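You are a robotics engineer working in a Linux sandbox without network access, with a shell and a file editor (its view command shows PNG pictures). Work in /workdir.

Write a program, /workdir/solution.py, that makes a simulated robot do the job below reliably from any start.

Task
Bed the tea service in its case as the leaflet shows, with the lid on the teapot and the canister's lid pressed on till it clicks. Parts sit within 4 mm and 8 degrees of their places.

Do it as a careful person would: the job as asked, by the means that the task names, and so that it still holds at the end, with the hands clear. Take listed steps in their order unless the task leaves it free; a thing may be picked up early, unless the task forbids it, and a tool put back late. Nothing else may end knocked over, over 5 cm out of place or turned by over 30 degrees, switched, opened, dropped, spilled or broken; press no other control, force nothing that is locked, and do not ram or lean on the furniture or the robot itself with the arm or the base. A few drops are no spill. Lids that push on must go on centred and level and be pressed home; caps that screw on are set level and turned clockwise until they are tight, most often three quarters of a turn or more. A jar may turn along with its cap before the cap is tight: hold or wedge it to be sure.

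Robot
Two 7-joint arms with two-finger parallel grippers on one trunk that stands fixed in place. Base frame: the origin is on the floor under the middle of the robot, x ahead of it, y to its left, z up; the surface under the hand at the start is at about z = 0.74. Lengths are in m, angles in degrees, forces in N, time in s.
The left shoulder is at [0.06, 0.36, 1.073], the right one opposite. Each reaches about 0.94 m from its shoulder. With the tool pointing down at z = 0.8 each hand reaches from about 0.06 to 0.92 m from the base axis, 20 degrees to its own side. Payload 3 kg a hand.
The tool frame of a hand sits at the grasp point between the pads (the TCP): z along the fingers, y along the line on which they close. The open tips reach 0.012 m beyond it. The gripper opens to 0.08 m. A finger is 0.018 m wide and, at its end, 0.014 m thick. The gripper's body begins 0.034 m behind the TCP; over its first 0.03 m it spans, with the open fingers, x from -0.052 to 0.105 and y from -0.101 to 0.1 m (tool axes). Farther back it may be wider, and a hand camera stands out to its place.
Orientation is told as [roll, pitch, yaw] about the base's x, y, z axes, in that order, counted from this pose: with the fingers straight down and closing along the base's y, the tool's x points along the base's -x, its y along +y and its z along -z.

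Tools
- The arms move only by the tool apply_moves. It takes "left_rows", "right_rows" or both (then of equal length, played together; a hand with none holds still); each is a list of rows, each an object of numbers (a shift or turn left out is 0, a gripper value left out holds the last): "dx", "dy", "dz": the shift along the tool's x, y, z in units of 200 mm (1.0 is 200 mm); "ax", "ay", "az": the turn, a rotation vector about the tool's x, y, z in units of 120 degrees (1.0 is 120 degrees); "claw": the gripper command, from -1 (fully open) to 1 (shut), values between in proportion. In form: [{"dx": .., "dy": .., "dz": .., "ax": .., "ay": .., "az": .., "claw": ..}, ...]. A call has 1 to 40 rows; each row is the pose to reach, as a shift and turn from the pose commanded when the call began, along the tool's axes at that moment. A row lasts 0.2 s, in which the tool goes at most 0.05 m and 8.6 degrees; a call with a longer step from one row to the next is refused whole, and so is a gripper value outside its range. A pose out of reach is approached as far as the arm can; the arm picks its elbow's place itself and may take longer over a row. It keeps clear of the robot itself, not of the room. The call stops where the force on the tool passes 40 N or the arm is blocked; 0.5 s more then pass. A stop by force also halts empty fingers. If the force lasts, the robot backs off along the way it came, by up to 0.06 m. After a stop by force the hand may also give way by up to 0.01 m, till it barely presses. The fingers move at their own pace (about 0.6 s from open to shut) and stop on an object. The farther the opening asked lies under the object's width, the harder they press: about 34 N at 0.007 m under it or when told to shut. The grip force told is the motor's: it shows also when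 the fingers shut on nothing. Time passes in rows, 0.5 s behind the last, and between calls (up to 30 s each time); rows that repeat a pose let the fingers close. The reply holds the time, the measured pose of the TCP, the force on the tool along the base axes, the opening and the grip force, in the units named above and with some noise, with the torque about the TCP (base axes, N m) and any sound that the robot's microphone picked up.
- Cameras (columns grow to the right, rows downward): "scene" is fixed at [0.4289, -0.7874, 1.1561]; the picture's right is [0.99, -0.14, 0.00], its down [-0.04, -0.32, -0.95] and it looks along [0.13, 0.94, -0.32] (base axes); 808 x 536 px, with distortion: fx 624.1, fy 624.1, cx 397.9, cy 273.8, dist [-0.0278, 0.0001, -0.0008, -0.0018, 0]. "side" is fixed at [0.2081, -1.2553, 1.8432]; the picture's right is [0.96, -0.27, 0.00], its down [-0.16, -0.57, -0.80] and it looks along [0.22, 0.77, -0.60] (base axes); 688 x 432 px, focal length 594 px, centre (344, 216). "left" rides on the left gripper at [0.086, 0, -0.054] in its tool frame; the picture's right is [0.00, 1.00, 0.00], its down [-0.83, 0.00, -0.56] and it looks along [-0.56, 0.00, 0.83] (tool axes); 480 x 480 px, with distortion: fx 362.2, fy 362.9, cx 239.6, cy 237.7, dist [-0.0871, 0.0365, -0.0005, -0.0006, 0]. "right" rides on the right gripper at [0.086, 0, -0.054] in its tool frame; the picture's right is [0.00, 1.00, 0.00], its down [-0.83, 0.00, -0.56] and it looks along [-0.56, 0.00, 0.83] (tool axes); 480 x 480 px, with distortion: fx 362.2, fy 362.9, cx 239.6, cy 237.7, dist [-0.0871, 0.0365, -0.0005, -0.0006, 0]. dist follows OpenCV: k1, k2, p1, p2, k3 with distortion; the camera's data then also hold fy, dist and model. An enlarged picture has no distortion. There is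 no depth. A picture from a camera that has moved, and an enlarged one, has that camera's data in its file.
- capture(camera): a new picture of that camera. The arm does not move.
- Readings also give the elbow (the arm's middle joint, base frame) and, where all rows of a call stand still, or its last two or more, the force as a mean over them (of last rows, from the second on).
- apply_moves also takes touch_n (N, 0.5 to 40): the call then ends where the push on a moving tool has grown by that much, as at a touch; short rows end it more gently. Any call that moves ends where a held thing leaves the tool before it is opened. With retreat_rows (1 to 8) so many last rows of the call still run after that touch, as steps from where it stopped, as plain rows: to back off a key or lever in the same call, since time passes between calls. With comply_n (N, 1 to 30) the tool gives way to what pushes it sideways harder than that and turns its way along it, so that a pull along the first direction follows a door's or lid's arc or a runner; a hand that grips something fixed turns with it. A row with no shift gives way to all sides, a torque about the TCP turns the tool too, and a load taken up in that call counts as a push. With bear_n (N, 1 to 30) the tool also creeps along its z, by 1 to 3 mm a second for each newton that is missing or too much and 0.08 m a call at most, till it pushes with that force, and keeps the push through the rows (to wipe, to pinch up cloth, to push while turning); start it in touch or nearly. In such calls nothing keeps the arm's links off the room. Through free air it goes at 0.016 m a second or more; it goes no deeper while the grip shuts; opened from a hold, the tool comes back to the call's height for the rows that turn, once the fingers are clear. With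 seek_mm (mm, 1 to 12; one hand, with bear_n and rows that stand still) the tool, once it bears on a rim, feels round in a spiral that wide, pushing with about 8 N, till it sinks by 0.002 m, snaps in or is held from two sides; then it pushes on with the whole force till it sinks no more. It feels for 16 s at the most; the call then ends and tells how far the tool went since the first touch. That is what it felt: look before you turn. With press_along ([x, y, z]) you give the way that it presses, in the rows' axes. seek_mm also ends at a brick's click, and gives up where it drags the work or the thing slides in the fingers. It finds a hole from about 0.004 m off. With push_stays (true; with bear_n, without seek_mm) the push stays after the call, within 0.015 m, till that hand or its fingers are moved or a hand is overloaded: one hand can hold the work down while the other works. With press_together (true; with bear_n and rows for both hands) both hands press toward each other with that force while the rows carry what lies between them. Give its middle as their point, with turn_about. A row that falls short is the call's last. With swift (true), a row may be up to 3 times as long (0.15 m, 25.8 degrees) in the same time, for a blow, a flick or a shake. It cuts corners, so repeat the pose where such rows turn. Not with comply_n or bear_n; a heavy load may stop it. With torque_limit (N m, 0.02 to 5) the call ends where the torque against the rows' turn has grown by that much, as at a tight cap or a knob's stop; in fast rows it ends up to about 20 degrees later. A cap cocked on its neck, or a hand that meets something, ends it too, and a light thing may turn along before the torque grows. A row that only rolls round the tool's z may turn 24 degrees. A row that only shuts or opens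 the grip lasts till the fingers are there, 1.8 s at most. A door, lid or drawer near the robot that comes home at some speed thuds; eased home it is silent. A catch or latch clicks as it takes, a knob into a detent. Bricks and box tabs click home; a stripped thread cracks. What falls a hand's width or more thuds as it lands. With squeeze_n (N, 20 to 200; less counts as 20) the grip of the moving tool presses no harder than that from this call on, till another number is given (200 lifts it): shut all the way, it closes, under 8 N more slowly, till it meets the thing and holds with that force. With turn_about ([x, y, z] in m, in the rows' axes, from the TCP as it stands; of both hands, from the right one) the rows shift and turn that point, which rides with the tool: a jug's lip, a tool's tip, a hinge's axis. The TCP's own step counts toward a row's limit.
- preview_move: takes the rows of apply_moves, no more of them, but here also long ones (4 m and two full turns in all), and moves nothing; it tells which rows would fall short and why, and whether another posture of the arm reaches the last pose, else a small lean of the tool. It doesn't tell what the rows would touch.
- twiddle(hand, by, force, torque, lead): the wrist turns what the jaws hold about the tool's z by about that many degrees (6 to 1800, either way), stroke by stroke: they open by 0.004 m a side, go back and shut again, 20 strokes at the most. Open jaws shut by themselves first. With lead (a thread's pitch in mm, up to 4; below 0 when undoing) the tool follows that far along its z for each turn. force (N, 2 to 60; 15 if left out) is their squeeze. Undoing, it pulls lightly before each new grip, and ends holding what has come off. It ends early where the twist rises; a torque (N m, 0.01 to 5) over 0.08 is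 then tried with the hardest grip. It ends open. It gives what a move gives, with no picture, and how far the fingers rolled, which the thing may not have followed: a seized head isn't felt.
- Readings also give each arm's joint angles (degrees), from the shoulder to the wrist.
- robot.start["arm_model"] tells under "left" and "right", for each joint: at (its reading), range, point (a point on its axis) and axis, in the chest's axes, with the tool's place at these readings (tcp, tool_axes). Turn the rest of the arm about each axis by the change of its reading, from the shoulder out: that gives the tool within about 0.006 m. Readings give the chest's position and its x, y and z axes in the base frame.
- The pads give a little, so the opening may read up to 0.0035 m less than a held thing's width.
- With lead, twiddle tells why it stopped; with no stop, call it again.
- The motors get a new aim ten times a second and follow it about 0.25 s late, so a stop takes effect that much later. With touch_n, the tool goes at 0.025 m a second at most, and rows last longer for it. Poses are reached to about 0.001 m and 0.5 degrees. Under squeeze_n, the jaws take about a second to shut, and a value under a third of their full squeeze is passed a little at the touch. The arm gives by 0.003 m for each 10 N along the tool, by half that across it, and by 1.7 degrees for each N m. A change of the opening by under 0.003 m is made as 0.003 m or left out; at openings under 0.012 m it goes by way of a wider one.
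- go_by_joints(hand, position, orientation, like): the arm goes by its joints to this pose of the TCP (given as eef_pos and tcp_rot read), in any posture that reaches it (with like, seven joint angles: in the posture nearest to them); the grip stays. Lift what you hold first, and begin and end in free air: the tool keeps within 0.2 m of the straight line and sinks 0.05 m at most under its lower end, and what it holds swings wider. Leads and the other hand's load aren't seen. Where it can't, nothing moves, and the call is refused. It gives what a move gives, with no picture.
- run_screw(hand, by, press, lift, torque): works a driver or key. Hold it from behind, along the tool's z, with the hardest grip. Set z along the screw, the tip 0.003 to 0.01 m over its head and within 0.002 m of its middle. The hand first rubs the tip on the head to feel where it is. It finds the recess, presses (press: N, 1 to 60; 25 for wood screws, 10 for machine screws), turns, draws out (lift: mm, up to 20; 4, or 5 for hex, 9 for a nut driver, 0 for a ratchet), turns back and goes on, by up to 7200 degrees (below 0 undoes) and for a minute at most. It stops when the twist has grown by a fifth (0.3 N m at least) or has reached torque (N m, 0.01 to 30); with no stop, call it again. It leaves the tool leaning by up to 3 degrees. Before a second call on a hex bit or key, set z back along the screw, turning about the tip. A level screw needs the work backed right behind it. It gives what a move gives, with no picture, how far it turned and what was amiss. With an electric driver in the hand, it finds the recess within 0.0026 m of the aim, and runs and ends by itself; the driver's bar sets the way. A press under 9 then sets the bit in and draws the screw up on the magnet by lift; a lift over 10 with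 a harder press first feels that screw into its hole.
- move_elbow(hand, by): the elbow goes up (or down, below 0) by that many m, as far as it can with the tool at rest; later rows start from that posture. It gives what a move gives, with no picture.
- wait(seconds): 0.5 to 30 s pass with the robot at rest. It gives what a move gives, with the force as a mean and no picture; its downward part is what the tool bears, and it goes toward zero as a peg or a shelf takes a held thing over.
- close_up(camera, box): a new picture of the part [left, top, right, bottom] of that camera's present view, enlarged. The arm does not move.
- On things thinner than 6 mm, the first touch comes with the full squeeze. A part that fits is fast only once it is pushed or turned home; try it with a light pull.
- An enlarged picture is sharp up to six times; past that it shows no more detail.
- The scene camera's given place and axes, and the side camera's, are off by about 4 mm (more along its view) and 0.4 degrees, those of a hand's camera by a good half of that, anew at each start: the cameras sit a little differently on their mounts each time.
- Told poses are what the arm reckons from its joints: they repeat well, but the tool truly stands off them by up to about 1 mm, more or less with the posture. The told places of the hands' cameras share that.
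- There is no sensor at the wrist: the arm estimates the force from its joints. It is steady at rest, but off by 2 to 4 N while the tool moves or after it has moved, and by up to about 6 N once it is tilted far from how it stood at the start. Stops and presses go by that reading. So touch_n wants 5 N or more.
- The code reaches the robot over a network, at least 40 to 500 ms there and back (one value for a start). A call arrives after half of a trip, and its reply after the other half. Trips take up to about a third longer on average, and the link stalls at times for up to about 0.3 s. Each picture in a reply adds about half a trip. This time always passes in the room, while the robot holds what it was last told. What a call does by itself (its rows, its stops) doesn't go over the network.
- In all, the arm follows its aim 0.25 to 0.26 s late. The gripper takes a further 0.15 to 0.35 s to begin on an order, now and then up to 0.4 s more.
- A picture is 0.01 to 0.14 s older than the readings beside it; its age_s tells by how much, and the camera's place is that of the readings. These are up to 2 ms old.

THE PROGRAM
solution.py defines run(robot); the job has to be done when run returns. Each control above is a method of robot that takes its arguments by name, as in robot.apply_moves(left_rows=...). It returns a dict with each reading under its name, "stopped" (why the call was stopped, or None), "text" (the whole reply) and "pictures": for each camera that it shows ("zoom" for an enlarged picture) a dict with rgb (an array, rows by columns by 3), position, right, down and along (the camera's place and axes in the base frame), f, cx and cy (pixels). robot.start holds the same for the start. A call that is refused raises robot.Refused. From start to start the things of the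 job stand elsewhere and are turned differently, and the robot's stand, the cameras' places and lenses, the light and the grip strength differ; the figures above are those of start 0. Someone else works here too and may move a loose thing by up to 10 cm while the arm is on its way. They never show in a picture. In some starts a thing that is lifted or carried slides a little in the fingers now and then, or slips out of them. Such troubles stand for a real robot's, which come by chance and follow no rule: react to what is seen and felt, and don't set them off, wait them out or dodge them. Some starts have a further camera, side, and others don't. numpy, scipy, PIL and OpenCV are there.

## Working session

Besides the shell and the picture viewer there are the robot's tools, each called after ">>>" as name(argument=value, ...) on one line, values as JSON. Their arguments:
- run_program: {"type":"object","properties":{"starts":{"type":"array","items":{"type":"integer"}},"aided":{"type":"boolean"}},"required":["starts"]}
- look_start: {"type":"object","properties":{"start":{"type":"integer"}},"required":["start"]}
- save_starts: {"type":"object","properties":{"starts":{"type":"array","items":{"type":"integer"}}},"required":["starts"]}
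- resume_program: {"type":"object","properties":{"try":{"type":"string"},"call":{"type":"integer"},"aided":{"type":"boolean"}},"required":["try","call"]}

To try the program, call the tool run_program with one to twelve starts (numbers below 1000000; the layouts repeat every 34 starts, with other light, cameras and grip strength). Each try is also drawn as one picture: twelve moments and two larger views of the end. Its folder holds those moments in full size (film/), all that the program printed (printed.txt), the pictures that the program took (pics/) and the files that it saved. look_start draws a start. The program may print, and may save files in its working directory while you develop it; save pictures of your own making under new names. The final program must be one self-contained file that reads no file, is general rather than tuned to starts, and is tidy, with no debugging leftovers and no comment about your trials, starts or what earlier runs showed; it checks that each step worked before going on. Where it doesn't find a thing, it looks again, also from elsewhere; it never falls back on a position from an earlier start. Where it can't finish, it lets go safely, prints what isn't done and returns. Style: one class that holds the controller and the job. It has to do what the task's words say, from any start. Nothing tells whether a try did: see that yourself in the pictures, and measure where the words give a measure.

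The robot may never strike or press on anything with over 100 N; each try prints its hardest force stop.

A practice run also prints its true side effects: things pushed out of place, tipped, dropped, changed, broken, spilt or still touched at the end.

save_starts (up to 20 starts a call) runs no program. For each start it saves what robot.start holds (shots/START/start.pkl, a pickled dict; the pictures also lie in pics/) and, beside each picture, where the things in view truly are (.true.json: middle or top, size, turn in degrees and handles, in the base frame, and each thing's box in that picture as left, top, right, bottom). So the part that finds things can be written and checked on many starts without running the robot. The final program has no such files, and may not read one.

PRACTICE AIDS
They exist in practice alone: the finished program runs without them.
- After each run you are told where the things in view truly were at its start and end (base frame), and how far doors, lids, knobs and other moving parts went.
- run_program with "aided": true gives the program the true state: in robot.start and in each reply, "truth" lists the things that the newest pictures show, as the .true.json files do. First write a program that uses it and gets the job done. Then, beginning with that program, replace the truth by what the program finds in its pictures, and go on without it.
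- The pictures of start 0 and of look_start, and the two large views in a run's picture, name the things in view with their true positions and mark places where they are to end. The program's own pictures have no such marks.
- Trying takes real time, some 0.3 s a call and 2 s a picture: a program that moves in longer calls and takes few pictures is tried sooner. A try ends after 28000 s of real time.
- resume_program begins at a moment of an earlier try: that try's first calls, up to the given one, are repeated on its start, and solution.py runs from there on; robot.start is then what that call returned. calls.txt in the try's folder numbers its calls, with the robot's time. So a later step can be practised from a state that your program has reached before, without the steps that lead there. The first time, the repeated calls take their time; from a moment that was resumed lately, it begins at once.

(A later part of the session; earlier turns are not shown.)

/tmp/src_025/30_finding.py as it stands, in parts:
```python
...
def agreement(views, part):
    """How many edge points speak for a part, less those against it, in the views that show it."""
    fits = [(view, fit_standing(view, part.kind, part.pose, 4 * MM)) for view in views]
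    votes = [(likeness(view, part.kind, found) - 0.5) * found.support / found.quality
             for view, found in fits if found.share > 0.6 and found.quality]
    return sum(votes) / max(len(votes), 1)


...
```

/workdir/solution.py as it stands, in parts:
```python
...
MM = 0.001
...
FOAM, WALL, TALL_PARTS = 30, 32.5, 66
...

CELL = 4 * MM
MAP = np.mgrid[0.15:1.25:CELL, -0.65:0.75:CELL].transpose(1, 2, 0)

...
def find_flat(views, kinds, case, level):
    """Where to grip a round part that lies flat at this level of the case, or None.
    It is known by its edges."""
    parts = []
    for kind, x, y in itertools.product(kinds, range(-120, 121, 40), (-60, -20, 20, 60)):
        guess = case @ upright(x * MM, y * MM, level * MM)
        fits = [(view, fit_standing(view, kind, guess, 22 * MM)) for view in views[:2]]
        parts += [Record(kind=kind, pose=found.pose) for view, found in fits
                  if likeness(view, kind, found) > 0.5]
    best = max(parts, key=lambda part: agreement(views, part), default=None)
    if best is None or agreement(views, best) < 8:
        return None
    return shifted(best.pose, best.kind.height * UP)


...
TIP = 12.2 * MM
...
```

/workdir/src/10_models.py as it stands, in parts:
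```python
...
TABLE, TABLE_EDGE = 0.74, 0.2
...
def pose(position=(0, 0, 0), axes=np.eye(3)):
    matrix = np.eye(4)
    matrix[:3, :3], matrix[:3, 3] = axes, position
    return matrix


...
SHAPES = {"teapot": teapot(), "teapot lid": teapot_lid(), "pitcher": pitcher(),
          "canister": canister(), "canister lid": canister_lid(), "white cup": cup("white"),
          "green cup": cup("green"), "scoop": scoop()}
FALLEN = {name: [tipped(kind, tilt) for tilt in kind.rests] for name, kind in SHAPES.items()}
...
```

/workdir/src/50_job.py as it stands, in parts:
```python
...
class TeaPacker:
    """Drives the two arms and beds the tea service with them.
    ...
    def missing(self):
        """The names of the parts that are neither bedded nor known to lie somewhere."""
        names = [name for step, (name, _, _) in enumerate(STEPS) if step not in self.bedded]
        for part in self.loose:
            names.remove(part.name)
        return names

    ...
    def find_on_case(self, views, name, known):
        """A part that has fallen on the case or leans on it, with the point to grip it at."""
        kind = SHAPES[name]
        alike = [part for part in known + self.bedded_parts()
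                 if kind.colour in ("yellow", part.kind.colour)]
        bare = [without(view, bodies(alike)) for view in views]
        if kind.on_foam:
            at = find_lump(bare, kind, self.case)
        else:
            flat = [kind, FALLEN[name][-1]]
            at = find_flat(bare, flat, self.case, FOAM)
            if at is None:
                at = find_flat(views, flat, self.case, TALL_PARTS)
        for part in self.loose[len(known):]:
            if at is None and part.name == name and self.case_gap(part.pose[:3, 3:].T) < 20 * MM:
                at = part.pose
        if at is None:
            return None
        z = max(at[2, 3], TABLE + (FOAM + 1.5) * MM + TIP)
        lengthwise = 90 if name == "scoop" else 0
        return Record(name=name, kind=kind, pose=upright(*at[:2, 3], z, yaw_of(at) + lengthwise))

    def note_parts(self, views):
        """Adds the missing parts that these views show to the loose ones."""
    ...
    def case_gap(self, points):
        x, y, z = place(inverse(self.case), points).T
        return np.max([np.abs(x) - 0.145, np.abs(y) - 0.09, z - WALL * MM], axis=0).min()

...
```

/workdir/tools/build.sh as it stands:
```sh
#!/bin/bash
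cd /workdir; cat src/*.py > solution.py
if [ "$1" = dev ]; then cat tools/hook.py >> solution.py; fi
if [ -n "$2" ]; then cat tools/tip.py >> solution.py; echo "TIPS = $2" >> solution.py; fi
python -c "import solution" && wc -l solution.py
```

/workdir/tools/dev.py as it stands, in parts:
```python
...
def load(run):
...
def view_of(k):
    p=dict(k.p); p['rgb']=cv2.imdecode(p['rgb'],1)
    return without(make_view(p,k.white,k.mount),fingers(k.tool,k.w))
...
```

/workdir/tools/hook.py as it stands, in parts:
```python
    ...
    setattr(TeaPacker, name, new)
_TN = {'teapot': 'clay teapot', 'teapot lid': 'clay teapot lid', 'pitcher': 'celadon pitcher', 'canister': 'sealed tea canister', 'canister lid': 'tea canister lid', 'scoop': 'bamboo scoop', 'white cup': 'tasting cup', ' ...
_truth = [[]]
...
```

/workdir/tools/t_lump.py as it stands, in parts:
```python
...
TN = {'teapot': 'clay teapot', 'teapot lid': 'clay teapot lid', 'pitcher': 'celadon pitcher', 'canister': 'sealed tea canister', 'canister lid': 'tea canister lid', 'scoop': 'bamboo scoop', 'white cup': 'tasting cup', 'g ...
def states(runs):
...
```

```bash
cd /workdir; tools/build.sh; cd tools; export OMP_NUM_THREADS=1; python t_which.py 26 2>&1 | cut -c5-| tail -24; python - <<'EOF'
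from dev import *
for s in (37,40,53):
    L,K=load(f'/workdir/runs/026_start{s}'); last=None
    txt=open(f'/workdir/runs/026_start{s}/log.txt').read().split('\n')
    for n,k in K.items():
        c=[t for t in k.truth if t['name']=='tea service case']
        if not c: continue
        if last and np.linalg.norm(np.subtract(c[0]['centre'],last[1]))>.004:
            ev=[l[:60] for l in txt if l[:1].isdigit() and last[0]-1<=int(l.split()[0])<=k.t and ('Trying' in l or 'plan' in l)]
            print(s,round(last[0]),round(k.t),np.round(np.subtract(c[0]['centre'],last[1])*1000),ev[:2])
        last=(k.t,c[0]['centre'])
EOF
```

```text
1630 solution.py
start37 #132 scoop@0 score 0.54 agree 24/5 gap 16 | true z 0.748 tilt 0 fit off 2 stray off 5
start37 #152 scoop@0 score 0.48 agree -5/0 gap 13 | true z 0.748 tilt 0 fit off 1 stray off 1
start37 #155 scoop@0 score 0.44 agree 14/0 gap 14 | true z 0.748 tilt 0 fit off 2 stray off 1
start40 #121 scoop@0 score 0.49 agree 23/0 gap 15 | true z 0.748 tilt 0 fit off 0 stray off 0
start40 #124 scoop@0 score 0.64 agree 26/7 gap 15 | true z 0.748 tilt 0 fit off 0 stray off 3
start44 #98 scoop@0 score 0.83 agree 35/15 gap 17 | true z 0.748 tilt 0 fit off 1 stray off 6
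start53 #92 scoop@0 score 0.51 agree 25/15 gap 18 | true z 0.748 tilt 0 fit off 1 stray off 5
start53 #133 teapot lid@132 score 0.83 agree 13/21 gap 17 | true z 0.753 tilt 132 fit off 5 stray off 6
start53 #95 scoop@180 score 0.72 agree 15/15 gap 186 | true z 0.748 tilt 180 fit off 1 stray off 209
start53 #139 teapot lid@132 score 0.64 agree 21/15 gap 19 | true z 0.753 tilt 132 fit off 4 stray off 3
start53 #136 teapot lid@132 score 0.83 agree 30/20 gap 22 | true z 0.753 tilt 132 fit off 4 stray off 2
37 902 916 [-4. 19.  0.] ['902 Trying fish_out scoop #134 [459.5, 104.1, 783.7] y80.4 t', '916 plan: == step 9 scoop at [465.3, 120.0, 740.0] y82.4 t0.']
37 1082 1104 [ 4. 13.  0.] ['1082 Trying fish_out scoop #157 [466.4, 119.3, 783.7] y82.0 ']
40 830 923 [-19.  -2.   0.] ['830 Trying fish_out scoop #126 [432.0, -22.6, 783.7] y7.3 t0', '903 plan: == step 9 scoop@180 at [353.5, -39.5, 740.0] y38.1']
53 510 523 [23. -4.  0.] ['510 Trying fish_out scoop #94 [549.5, 48.9, 783.7] y176.1 t0']
53 732 760 [-3. -9.  0.] ['732 Trying fish_out teapot lid #135 [573.3, 135.5, 783.7] y-']
```

```bash
cd /workdir/tools; export OMP_NUM_THREADS=1; cat > t_which2.py <<'EOF'
from t_lump import *
from multiprocessing import Pool
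def job(s):
    cv2.setNumThreads(0); views=[view_of(k) for k in s.looks]
    j=TeaPacker.__new__(TeaPacker); j.case=s.case; j.leaflet=None; j.bedded=s.bedded; j.upset=set(s.missing)
    nm=lambda kind: next(n for n,k in SHAPES.items() if k is kind or any(f is kind for f in FALLEN[n]))
    known=[Record(name=nm(p.kind),kind=p.kind,pose=p.pose) for p in s.parts[len(s.bedded):]]
    name=s.missing[0]
    T=[t for k in s.looks for t in k.truth if t['name']==TN[name]]
    T=[t for t in T if all(np.linalg.norm(p.pose[:2,3]-t['centre'][:2])>.008 or TN[nm(p.kind)]!=t['name'] for p in s.parts)]
    if not T: return
    t=T[0]; g=j.case_gap(np.array([[*t['centre'][:2],TABLE]]))*1000
    if not -15<g<45: return
    j.loose=list(known); j.note_parts(views)
    new=[p for p in j.loose[len(known):] if p.name==name]
    stray=j.find_on_case(views,name,known)
    off=lambda p: np.linalg.norm(p.pose[:2,3]-t['centre'][:2])*1000
    return f"{s.d} #{s.no} {name} z{t['centre'][2]} t{t['tilt']} gap {g:.0f} | "+(f"@{new[0].kind.tilt} score {new[0].score:.2f} agree {agreement(views,new[0]):.0f} off {off(new[0]):.0f}" if new else '-')+' | '+(f"stray off {off(stray):.0f}" if stray else '-')
if __name__=='__main__':
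    S=[s for s in states(sys.argv[1:]) if s.missing and len(s.looks)>2]
    S=[s for s in S if sum(t.d==s.d and t.no<s.no and t.missing==s.missing for t in S)<1]
    with Pool() as p:
        for r in p.map(job,S,1):
            if r: print(r)
EOF
python t_which2.py 19 20 24 25 26 | sed 's/_start/,/'
```

```text
multiprocessing.pool.RemoteTraceback: 
"""
Traceback (most recent call last):
  File "/workdir/tools/t_which2.py", line 10, in <genexpr>
    T=[t for t in T if all(np.linalg.norm(p.pose[:2,3]-t['centre'][:2])>.008 or TN[nm(p.kind)]!=t['name'] for p in s.parts)]
                                                                                   ~~^^^^^^^^
  File "/workdir/tools/t_which2.py", line 6, in <lambda>
    nm=lambda kind: next(n for n,k in SHAPES.items() if k is kind or any(f is kind for f in FALLEN[n]))
                    ~~~~^^^^^^^^^^^^^^^^^^^^^^^^^^^^^^^^^^^^^^^^^^^^^^^^^^^^^^^^^^^^^^^^^^^^^^^^^^^^^^^
StopIteration

The above exception was the direct cause of the following exception:

Traceback (most recent call last):
  File "/workdir/tools/t_which2.py", line 10, in job
    T=[t for t in T if all(np.linalg.norm(p.pose[:2,3]-t['centre'][:2])>.008 or TN[nm(p.kind)]!=t['name'] for p in s.parts)]
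                       ~~~^^^^^^^^^^^^^^^^^^^^^^^^^^^^^^^^^^^^^^^^^^^^^^^^^^^^^^^^^^^^^^^^^^^^^^^^^^^^^^^^^^^^^^^^^^^^^^^^^
RuntimeError: generator raised StopIteration
"""

The above exception was the direct cause of the following exception:

Traceback (most recent call last):
  File "/workdir/tools/t_which2.py", line 23, in <module>
    for r in p.map(job,S,1):
             ~~~~~^^^^^^^^^
RuntimeError: generator raised StopIteration
```

```bash
cd /workdir/tools; export OMP_NUM_THREADS=1; sed -i 's/^def job(s):/def job(i):\n    s=S[i]/; s/p.map(job,S,1)/p.map(job,range(len(S)),1)/' t_which2.py; python t_which2.py 19 20 24 25 26 2>&1 | sed 's/_start/,/' | tail -40
```

```text
020,10 #38 canister lid z0.764 t108 gap 9 | @90 score 0.65 agree -2 off 1 | stray off 1
020,11 #59 canister lid z0.779 t6 gap -7 | - | stray off 2
020,11 #105 scoop z0.77 t35 gap 18 | @180 score 0.46 agree -11 off 19 | stray off 16
020,13 #38 canister lid z0.746 t180 gap 28 | @180 score 0.88 agree 38 off 1 | -
020,14 #99 scoop z0.781 t0 gap -7 | @180 score 0.42 agree 2 off 8 | stray off 5
020,8 #50 canister lid z0.764 t113 gap 9 | @90 score 0.45 agree -1 off 7 | stray off 7
020,9 #102 scoop z0.77 t35 gap 18 | - | stray off 14
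024,37 #87 scoop z0.78 t38 gap -10 | - | stray off 8
024,39 #41 canister lid z0.746 t180 gap 32 | @180 score 0.92 agree 41 off 1 | -
024,39 #90 scoop z0.781 t0 gap -6 | @180 score 0.42 agree -9 off 6 | stray off 1
024,41 #46 canister lid z0.764 t112 gap 11 | @90 score 0.51 agree -8 off 1 | stray off 1
024,53 #45 canister lid z0.764 t113 gap 10 | @90 score 0.52 agree -7 off 5 | stray off 5
025,42 #38 canister lid z0.779 t172 gap -9 | - | stray off 2
025,52 #49 canister lid z0.746 t0 gap 41 | @0 score 0.90 agree 19 off 1 | -
025,53 #86 scoop z0.767 t29 gap 27 | @180 score 0.48 agree 1 off 11 | stray off 17
026,35 #121 scoop z0.748 t0 gap 27 | @0 score 0.87 agree 37 off 2 | -
026,37 #112 green cup z0.76 t63 gap 34 | @63 score 0.89 agree 51 off 10 | stray off 10
026,37 #132 scoop z0.748 t0 gap 15 | @0 score 0.54 agree 24 off 2 | stray off 5
026,40 #121 scoop z0.748 t0 gap 15 | @0 score 0.49 agree 23 off 0 | stray off 0
026,44 #78 white cup z0.76 t63 gap 28 | @63 score 0.91 agree 39 off 9 | stray off 6
026,44 #98 scoop z0.748 t0 gap 15 | @0 score 0.83 agree 35 off 1 | stray off 6
026,53 #92 scoop z0.748 t0 gap 17 | @0 score 0.51 agree 25 off 1 | stray off 5
026,53 #133 teapot lid z0.753 t132 gap 13 | @132 score 0.83 agree 13 off 5 | stray off 6
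026,54 #55 green cup z0.759 t64 gap 27 | @63 score 0.68 agree 20 off 9 | stray off 7
```

```bash
cd /workdir; python - <<'EOF'
def sub(path, old, new):
    s = open(path).read()
    assert s.count(old) == 1, (path, old, s.count(old))
    open(path, 'w').write(s.replace(old, new))
M, V, F, H, J = ['src/%s.py' % n for n in ('10_models', '20_vision', '30_finding', '40_hands', '50_job')]
sub(J, '''        kind = SHAPES[name]
        alike = [''', '''        kind = SHAPES[name]
        on_table = [part for part in self.loose[len(known):] if part.name == name]
        if any(agreement(views, part) > CONVINCING for part in on_table):
            return None
        alike = [''')
sub(J, '''        for part in self.loose[len(known):]:
            if at is None and part.name == name and self.case_gap(part.pose[:3, 3:].T) < 20 * MM:
                at = part.pose
        if at is None:
            return None
        z = max(at[2, 3], TABLE + (FOAM + 1.5) * MM + TIP)
''', '''        leaning = [part.pose for part in on_table if part.kind.height > (WALL + 8) * MM
                   and self.case_gap(part.pose[:3, 3:].T) < 20 * MM]
        if at is None and not leaning:
            return None
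        at = leaning[0] if at is None else at
        z = max(at[2, 3], TABLE + (WALL + 1.5) * MM + TIP)
''')
sub(F, 'agreement(views, best) < 8:', 'agreement(views, best) < CONVINCING:')
sub(F, 'CELL = 4 * MM\n', 'CONVINCING = 8\nCELL = 4 * MM\n')
EOF
grep -n -B2 -A30 "def find_on_case" src/50_job.py | tail -34
tools/build.sh dev; awk 'length > 100 {print FILENAME": "FNR": "length}' src/*.py; cat tools/drop2.py >> solution.py; echo "ALWAYS, DROPS, DROP_COUNT = [0, 9], [1,2,3,4,5,6,7,8], 3" >> solution.py; python -c "import solution"
```

```text
246-                return
247-
248:    def find_on_case(self, views, name, known):
249-        """A part that has fallen on the case or leans on it, with the point to grip it at."""
250-        kind = SHAPES[name]
251-        on_table = [part for part in self.loose[len(known):] if part.name == name]
252-        if any(agreement(views, part) > CONVINCING for part in on_table):
253-            return None
254-        alike = [part for part in known + self.bedded_parts()
255-                 if kind.colour in ("yellow", part.kind.colour)]
256-        bare = [without(view, bodies(alike)) for view in views]
257-        if kind.on_foam:
258-            at = find_lump(bare, kind, self.case)
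259-        else:
260-            flat = [kind, FALLEN[name][-1]]
261-            at = find_flat(bare, flat, self.case, FOAM)
262-            if at is None:
263-                at = find_flat(views, flat, self.case, TALL_PARTS)
264-        leaning = [part.pose for part in on_table if part.kind.height > (WALL + 8) * MM
265-                   and self.case_gap(part.pose[:3, 3:].T) < 20 * MM]
266-        if at is None and not leaning:
267-            return None
268-        at = leaning[0] if at is None else at
269-        z = max(at[2, 3], TABLE + (WALL + 1.5) * MM + TIP)
270-        lengthwise = 90 if name == "scoop" else 0
271-        return Record(name=name, kind=kind, pose=upright(*at[:2, 3], z, yaw_of(at) + lengthwise))
272-
273-    def note_parts(self, views):
274-        """Adds the missing parts that these views show to the loose ones."""
275-        masked = bodies(self.bedded_parts() + self.loose) + [place(self.case, CASE.solid)]
276-        if self.leaflet is not None:
277-            masked.append(place(self.leaflet, LEAFLET.solid))
278-        views, spotted = [without(view, masked) for view in views], []
1749 solution.py
```

>>> run_program(starts=[37,40,53,55,57], aided=true)

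```text
start 37: the program ran to its end; ended at 1240 s after 298 calls; force stops 0; side effects: gs teapot is still touched; picture: runs/027_start37/film.png
truly, at the start (base frame, m): tea service case middle [0.44, -0.055, 0.756], turned -96.0 degrees; clay teapot middle [0.405, 0.274, 0.762], turned 156.0 degrees; clay teapot lid middle [0.58, -0.409, 0.751], turned 167.0 degrees; celadon pitcher middle [0.552, -0.31, 0.768], turned -5.0 degrees; tasting cup middle [0.688, 0.26, 0.758], turned -142.0 degrees; tasting cup middle [0.469, -0.348, 0.758], turned -165.0 degrees; tasting cup middle [0.662, -0.188, 0.758], turned 128.0 degrees; tasting cup middle [0.605, 0.377, 0.758], turned -165.0 degrees; sealed tea canister middle [0.632, 0.02, 0.766], turned -105.0 degrees; bamboo scoop middle [0.758, 0.075, 0.748], turned 72.0 degrees; tea canister lid middle [0.593, 0.269, 0.746], turned -152.0 degrees
truly, at the end (base frame, m): tea service case middle [0.44, -0.055, 0.756], turned -96.0 degrees; clay teapot middle [0.184, -0.026, 0.754], turned 75.0 degrees; clay teapot lid middle [0.58, -0.409, 0.751], turned 167.0 degrees; celadon pitcher middle [0.552, -0.31, 0.768], turned -5.0 degrees; tasting cup middle [0.688, 0.26, 0.758], turned -142.0 degrees; tasting cup middle [0.469, -0.348, 0.758], turned -165.0 degrees; tasting cup middle [0.662, -0.188, 0.758], turned 128.0 degrees; tasting cup middle [0.605, 0.377, 0.758], turned -165.0 degrees; sealed tea canister middle [0.632, 0.02, 0.766], turned -105.0 degrees; bamboo scoop middle [0.758, 0.075, 0.748], turned 72.0 degrees; tea canister lid middle [0.593, 0.269, 0.746], turned -152.0 degrees
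Not done: the teapot lid is not in its place.
Not done: the pitcher is not in its place.
Not done: the canister is not in its place.
Not done: the canister lid is not in its place.
Not done: the white cup is not in its place.
Not done: the green cup is not in its place.
Not done: the green cup is not in its place.
Not done: the white cup is not in its place.
Not done: the scoop is not in its place.

start 40: the program ran to its end; ended at 1272 s after 541 calls; force stops 0; side effects: none; picture: runs/027_start40/film.png
truly, at the start (base frame, m): tea service case middle [0.587, 0.017, 0.756], turned -174.0 degrees; clay teapot middle [0.573, 0.222, 0.762], turned -17.0 degrees; clay teapot lid middle [0.696, -0.136, 0.751], turned 45.0 degrees; celadon pitcher middle [0.899, -0.364, 0.768], turned -55.0 degrees; tasting cup middle [0.892, 0.14, 0.758], turned 120.0 degrees; tasting cup middle [0.798, -0.15, 0.758], turned -76.0 degrees; tasting cup middle [0.483, -0.269, 0.758], turned -33.0 degrees; tasting cup middle [0.761, 0.356, 0.758], turned -178.0 degrees; sealed tea canister middle [0.753, -0.315, 0.766], turned 74.0 degrees; bamboo scoop middle [0.797, 0.07, 0.748], turned -4.0 degrees; tea canister lid middle [0.778, 0.226, 0.746], turned -119.0 degrees
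truly, at the end (base frame, m): tea service case middle [0.587, 0.017, 0.756], turned -173.0 degrees; clay teapot middle [0.664, -0.014, 0.774], turned -174.0 degrees; clay teapot lid middle [0.665, -0.014, 0.8], turned 6.0 degrees; celadon pitcher middle [0.567, -0.025, 0.78], turned -170.0 degrees; tasting cup middle [0.892, 0.14, 0.758], turned 120.0 degrees; tasting cup middle [0.798, -0.15, 0.758], turned -76.0 degrees; tasting cup middle [0.483, -0.269, 0.758], turned -33.0 degrees; tasting cup middle [0.423, -0.091, 0.76], turned -46.0 degrees; sealed tea canister middle [0.492, -0.034, 0.778], turned 50.0 degrees; bamboo scoop middle [0.797, 0.07, 0.748], turned -4.0 degrees; tea canister lid middle [0.492, -0.034, 0.803], turned 157.0 degrees
Trying again: the white cup is not where it was
Trying again: the white cup is not where it was
Trying again: the white cup is not where it was
Stopped: the white cup could not be bedded
Not done: the white cup is not in its place.
Not done: the green cup is not in its place.
Not done: the green cup is not in its place.
Not done: the white cup is not in its place.
Not done: the scoop is not in its place.

start 53: the program ran to its end; ended at 966 s after 497 calls; force stops 0; side effects: none; picture: runs/027_start53/film.png
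truly, at the start (base frame, m): tea service case middle [0.445, 0.08, 0.756], turned -95.0 degrees; clay teapot middle [0.627, 0.346, 0.762], turned -80.0 degrees; clay teapot lid middle [0.6, 0.024, 0.751], turned -110.0 degrees; celadon pitcher middle [0.803, -0.334, 0.768], turned 46.0 degrees; tasting cup middle [0.623, 0.097, 0.758], turned -174.0 degrees; tasting cup middle [0.67, -0.106, 0.758], turned 177.0 degrees; tasting cup middle [0.567, -0.342, 0.758], turned 156.0 degrees; tasting cup middle [0.724, 0.392, 0.758], turned -94.0 degrees; sealed tea canister middle [0.787, -0.009, 0.766], turned 109.0 degrees; bamboo scoop middle [0.517, -0.178, 0.748], turned 100.0 degrees; tea canister lid middle [0.723, 0.183, 0.746], turned -149.0 degrees
truly, at the end (base frame, m): tea service case middle [0.448, 0.081, 0.756], turned -95.0 degrees; clay teapot middle [0.494, 0.149, 0.774], turned -97.0 degrees; clay teapot lid middle [0.494, 0.149, 0.8], turned -111.0 degrees; celadon pitcher middle [0.486, 0.052, 0.78], turned 86.0 degrees; tasting cup middle [0.398, 0.028, 0.77], turned -179.0 degrees; tasting cup middle [0.407, 0.137, 0.77], turned -158.0 degrees; tasting cup middle [0.403, 0.083, 0.77], turned -96.0 degrees; tasting cup middle [0.413, 0.192, 0.77], turned -84.0 degrees; sealed tea canister middle [0.479, -0.023, 0.778], turned -126.0 degrees; bamboo scoop middle [0.397, -0.027, 0.771], turned -95.0 degrees; tea canister lid middle [0.479, -0.023, 0.803], turned 131.0 degrees
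634 Trying fish_out green cup #104 [473.7, -89.7, 786.2] y15.9 t0.0 off ([-1.0, 3.0, 27.0], 65, -88.0)
753 Trying fish_out scoop #124 [400.0, -76.0, 786.2] y85.4 t0.0 off ([1.0, -2.0, 38.0], 0, 85.0)
Trying again: the scoop is not between the fingers
789 Trying drag scoop #127 room 14 ERR[1.3, -0.4, 0.0] tt0 dy-0
Trying again: the scoop can't be gripped where it was seen
879 Trying drag scoop #137 room 20 ERR[1.9, 0.5, 0.0] tt0 dy-0
Trying again: the scoop can't be gripped where it was seen
902 Trying drag scoop #138 room 35 ERR[0.5, 1.2, 0.0] tt0 dy-0
Trying again: the scoop can't be gripped where it was seen

start 55: the program ran to its end; ended at 1350 s after 572 calls; force stops 0; side effects: none; picture: runs/027_start55/film.png
truly, at the start (base frame, m): tea service case middle [0.606, 0.015, 0.756], turned -8.0 degrees; clay teapot middle [0.747, 0.495, 0.762], turned 135.0 degrees; clay teapot lid middle [0.783, -0.204, 0.751], turned -158.0 degrees; celadon pitcher middle [0.614, -0.227, 0.768], turned 63.0 degrees; tasting cup middle [0.558, 0.17, 0.758], turned 42.0 degrees; tasting cup middle [0.615, -0.145, 0.758], turned 85.0 degrees; tasting cup middle [0.831, -0.097, 0.758], turned -80.0 degrees; tasting cup middle [0.712, 0.352, 0.758], turned -149.0 degrees; sealed tea canister middle [0.692, -0.337, 0.766], turned 29.0 degrees; bamboo scoop middle [0.852, -0.005, 0.748], turned 106.0 degrees; tea canister lid middle [0.656, 0.209, 0.746], turned -113.0 degrees
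truly, at the end (base frame, m): tea service case middle [0.605, 0.015, 0.756], turned -8.0 degrees; clay teapot middle [0.539, 0.065, 0.774], turned -9.0 degrees; clay teapot lid middle [0.539, 0.065, 0.8], turned -101.0 degrees; celadon pitcher middle [0.636, 0.05, 0.78], turned 7.0 degrees; tasting cup middle [0.655, -0.038, 0.77], turned -63.0 degrees; tasting cup middle [0.547, -0.023, 0.77], turned 152.0 degrees; tasting cup middle [0.601, -0.03, 0.77], turned -157.0 degrees; tasting cup middle [0.492, -0.014, 0.77], turned 173.0 degrees; sealed tea canister middle [0.709, 0.04, 0.778], turned -10.0 degrees; bamboo scoop middle [0.711, -0.042, 0.771], turned -8.0 degrees; tea canister lid middle [0.709, 0.04, 0.803], turned -30.0 degrees
Trying again: the scoop can't be gripped where it was seen
1150 Trying drag scoop #151 room 15 ERR[0.7, 0.7, 0.0] tt0 dy179
Trying again: the scoop can't be gripped where it was seen
1169 Trying drag scoop #152 room 28 ERR[-0.0, 0.7, 0.0] tt0 dy-180
Trying again: the scoop can't be gripped where it was seen
1187 Trying drag scoop #153 room 31 ERR[-0.2, 0.9, 0.0] tt0 dy-180
Trying again: the scoop can't be gripped where it was seen
1263 Trying drag scoop #163 room 29 ERR[0.8, 0.6, 0.0] tt0 dy180
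Trying again: the scoop can't be gripped where it was seen

start 57: the program ran to its end; ended at 1501 s after 529 calls; force stops 0; side effects: none; picture: runs/027_start57/film.png
truly, at the start (base frame, m): tea service case middle [0.394, 0.059, 0.756], turned 172.0 degrees; clay teapot middle [0.542, 0.374, 0.762], turned 8.0 degrees; clay teapot lid middle [0.36, -0.106, 0.751], turned -141.0 degrees; celadon pitcher middle [0.674, -0.262, 0.768], turned 44.0 degrees; tasting cup middle [0.725, 0.37, 0.758], turned -75.0 degrees; tasting cup middle [0.549, -0.119, 0.758], turned -65.0 degrees; tasting cup middle [0.657, -0.023, 0.758], turned 3.0 degrees; tasting cup middle [0.693, 0.258, 0.758], turned 26.0 degrees; sealed tea canister middle [0.767, 0.104, 0.766], turned 78.0 degrees; bamboo scoop middle [0.675, -0.091, 0.748], turned 98.0 degrees; tea canister lid middle [0.603, 0.166, 0.746], turned -14.0 degrees; leaflet middle [0.933, 0.051, 0.873], turned -89.0 degrees
truly, at the end (base frame, m): tea service case middle [0.395, 0.05, 0.756], turned 172.0 degrees; clay teapot middle [0.462, 0.001, 0.774], turned 172.0 degrees; clay teapot lid middle [0.46, 0.003, 0.8], turned -59.0 degrees; celadon pitcher middle [0.365, 0.015, 0.78], turned -65.0 degrees; tasting cup middle [0.725, 0.37, 0.758], turned -75.0 degrees; tasting cup middle [0.549, -0.119, 0.758], turned -65.0 degrees; tasting cup middle [0.657, -0.023, 0.758], turned 3.0 degrees; tasting cup middle [0.693, 0.258, 0.758], turned 26.0 degrees; sealed tea canister middle [0.29, 0.025, 0.778], turned -50.0 degrees; bamboo scoop middle [0.675, -0.091, 0.748], turned 98.0 degrees; tea canister lid middle [0.381, 0.158, 0.763], turned 4.0 degrees
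977 Trying fish_out canister lid #126 [356.7, 172.6, 786.2] y-106.1 t0.0 off ([2.0, 5.0, 22.0], 63, -14.0)
Trying again: the canister lid is not between the fingers
Stopped: the canister lid could not be bedded
Not done: the canister lid is not in its place.
Not done: the white cup is not in its place.
Not done: the green cup is not in its place.
Not done: the green cup is not in its place.
Not done: the white cup is not in its place.
Not done: the scoop is not in its place.
```

```bash
cd /workdir; tools/build.sh; grep -A200 "white cup was let go" runs/027_start40/log.txt | grep -vE "take_stock|calibrate" | cut -c1-170 | head -14; echo; grep -A200 "canister lid was let go" runs/027_start57/log.txt | grep -vE "take_stock|calibrate" | cut -c1-170 | head -12; echo; grep -A200 "scoop was let go" runs/027_start55/log.txt | grep -E "play" | cut -c1-120 | head -6
```

```text
1634 solution.py
Trying again: the white cup was let go by the experiment
407 look_again: #65 missing [] last ('white cup@63', 0.88, '[416.3, -155.7, 740.0] y119.7 t0.0', ' ERR[-9.9, -59.1, 4.2] tt63 dy166')
407 plan: == step 5 white cup at [890.2, 142.6, 740.0] y0.0 t0.0 -> left cost 15.0 polar [0.86, -14.67, 0.78, -120.33, -0.0, 30.0] spot [750.0, 240.0, 740.0] y90.0 t0.0
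407 plan: == step 5 white cup@63 at [416.3, -155.7, 740.0] y119.7 t0.0 -> right cost 1.5 polar [0.41, 29.83, 0.77, 44.82, 0.0, 0.0] spot False
421 #66 SETBACK white cup@63 q0.05 sh1.00 d[-0.9, -1.1, 0.0] t0.0 ERR[-7.0, -29.6, 4.2] tt63 dy165 | None
Trying again: the white cup is not where it was
438 look_again: #69 missing [] last ('white cup@63', 0.67, '[429.5, -84.9, 740.0] y-141.0 t0.0', ' ERR[1.4, 2.0, 4.2] tt63 dy-95')
438 plan: == step 5 white cup at [890.2, 142.6, 740.0] y0.0 t0.0 -> left cost 15.0 polar [0.86, -14.67, 0.78, -120.33, -0.0, 30.0] spot [750.0, 240.0, 740.0] y90.0 t0.0
438 plan: == step 5 white cup@63 at [429.5, -84.9, 740.0] y-141.0 t0.0 -> left cost 4.3 polar [0.58, -50.29, 0.77, -45.72, 0.0, 0.0] spot False
453 follow_part: #70 True white cup@63 q0.72 sh1.00 d[1.1, 0.6, 0.0] t0.0 ERR[2.0, 3.3, 4.2] tt63 dy-92
459 #71 SETBACK white cup@63 q0.25 sh1.00 d[-0.1, -0.2, 0.0] t0.0 ERR[5.9, 4.8, 4.2] tt63 dy-92 | None
Trying again: the white cup is not where it was
519 plan: == step 5 white cup@63 at [429.3, -85.2, 740.0] y-136.3 t0.0 -> left cost 4.2 polar [0.58, -50.32, 0.77, -41.01, 0.0, 0.0] spot False
519 plan: == step 5 white cup at [892.9, 138.7, 740.0] y-0.0 t0.0 -> left cost 15.1 polar [0.86, -14.88, 0.78, -120.12, 0.0, 30.0] spot [750.0, 240.0, 740.0] y90.0 t0.0

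Trying again: the canister lid was let go by the experiment
727 look_again: #100 missing ['canister lid'] last ('green cup', 0.7, '[549.9, -120.0, 740.0] y0.0 t0.0', ' ERR[0.9, -1.0, -0.5] tt0')
850 look_again: #113 missing ['canister lid'] last ('green cup', 0.69, '[548.8, -119.7, 740.0] y-0.0 t0.0', ' ERR[-0.2, -0.7, -0.5] tt0')
878 untwist: right [-23.9, -20.3, -17.6, 145.5, -7.5, 54.0, -39.3] None
977 look_again: #126 missing ['canister lid'] last ('green cup', 0.72, '[548.3, -119.4, 740.0] y-0.0 t0.0', ' ERR[-0.7, -0.4, -0.5] tt0')
977 Trying fish_out canister lid #126 [356.7, 172.6, 786.2] y-106.1 t0.0 off ([2.0, 5.0, 22.0], 63, -14.0)
1000 play: left ok=False miss[0.5, -0.3, 0.1] F[0.1, 0.2, 1.8] w0.0 {} stopped in row 1 (left hand): the held thing left the tool; the commanded pose is now the measured 
1002 #126 SETBACK canister lid@180 q0.37 sh1.00 d[-0.1, -0.0, 0.0] t0.0 ERR[-86.0, -132.6, 48.5] tt63 | None
Trying again: the canister lid is not between the fingers
1018 look_again: #129 missing ['canister lid'] last ('green cup', 0.72, '[548.3, -119.4, 740.0] y-0.0 t0.0', ' ERR[-0.7, -0.4, -0.5] tt0')
1135 look_again: #142 missing ['canister lid'] last ('green cup', 0.68, '[548.7, -119.6, 740.0] y-0.0 t0.0', ' ERR[-0.3, -0.6, -0.5] tt0')
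1164 untwist: right [-23.7, -19.8, -17.6, 145.4, -7.6, 53.9, -38.9] None

1042 play: left ok=False miss[0.3, -0.5, 6.3] F[1.3, 0.3, -0.1] w0.0 {'touch_n': 7.0} stopped in row 11 (left hand): the
1086 play: left ok=False miss[0.4, -0.3, 6.1] F[-0.8, 0.4, 1.6] w0.0 {'touch_n': 7.0} stopped in row 11 (left hand): the
1160 play: left ok=False miss[-0.2, -0.1, 5.8] F[-0.5, -0.5, 2.4] w0.0 {'touch_n': 7.0} stopped in row 9 (left hand): th
1179 play: left ok=False miss[0.3, -0.2, 6.1] F[0.0, 0.7, 0.8] w0.0 {'touch_n': 7.0} stopped in row 10 (left hand): the 
1198 play: left ok=False miss[-0.1, -0.1, 6.7] F[0.0, 1.0, 1.5] w0.0 {'touch_n': 7.0} stopped in row 9 (left hand): the 
1274 play: left ok=False miss[0.0, -0.5, 6.2] F[0.1, 1.7, 0.7] w0.0 {'touch_n': 7.0} stopped in row 11 (left hand): the 
```

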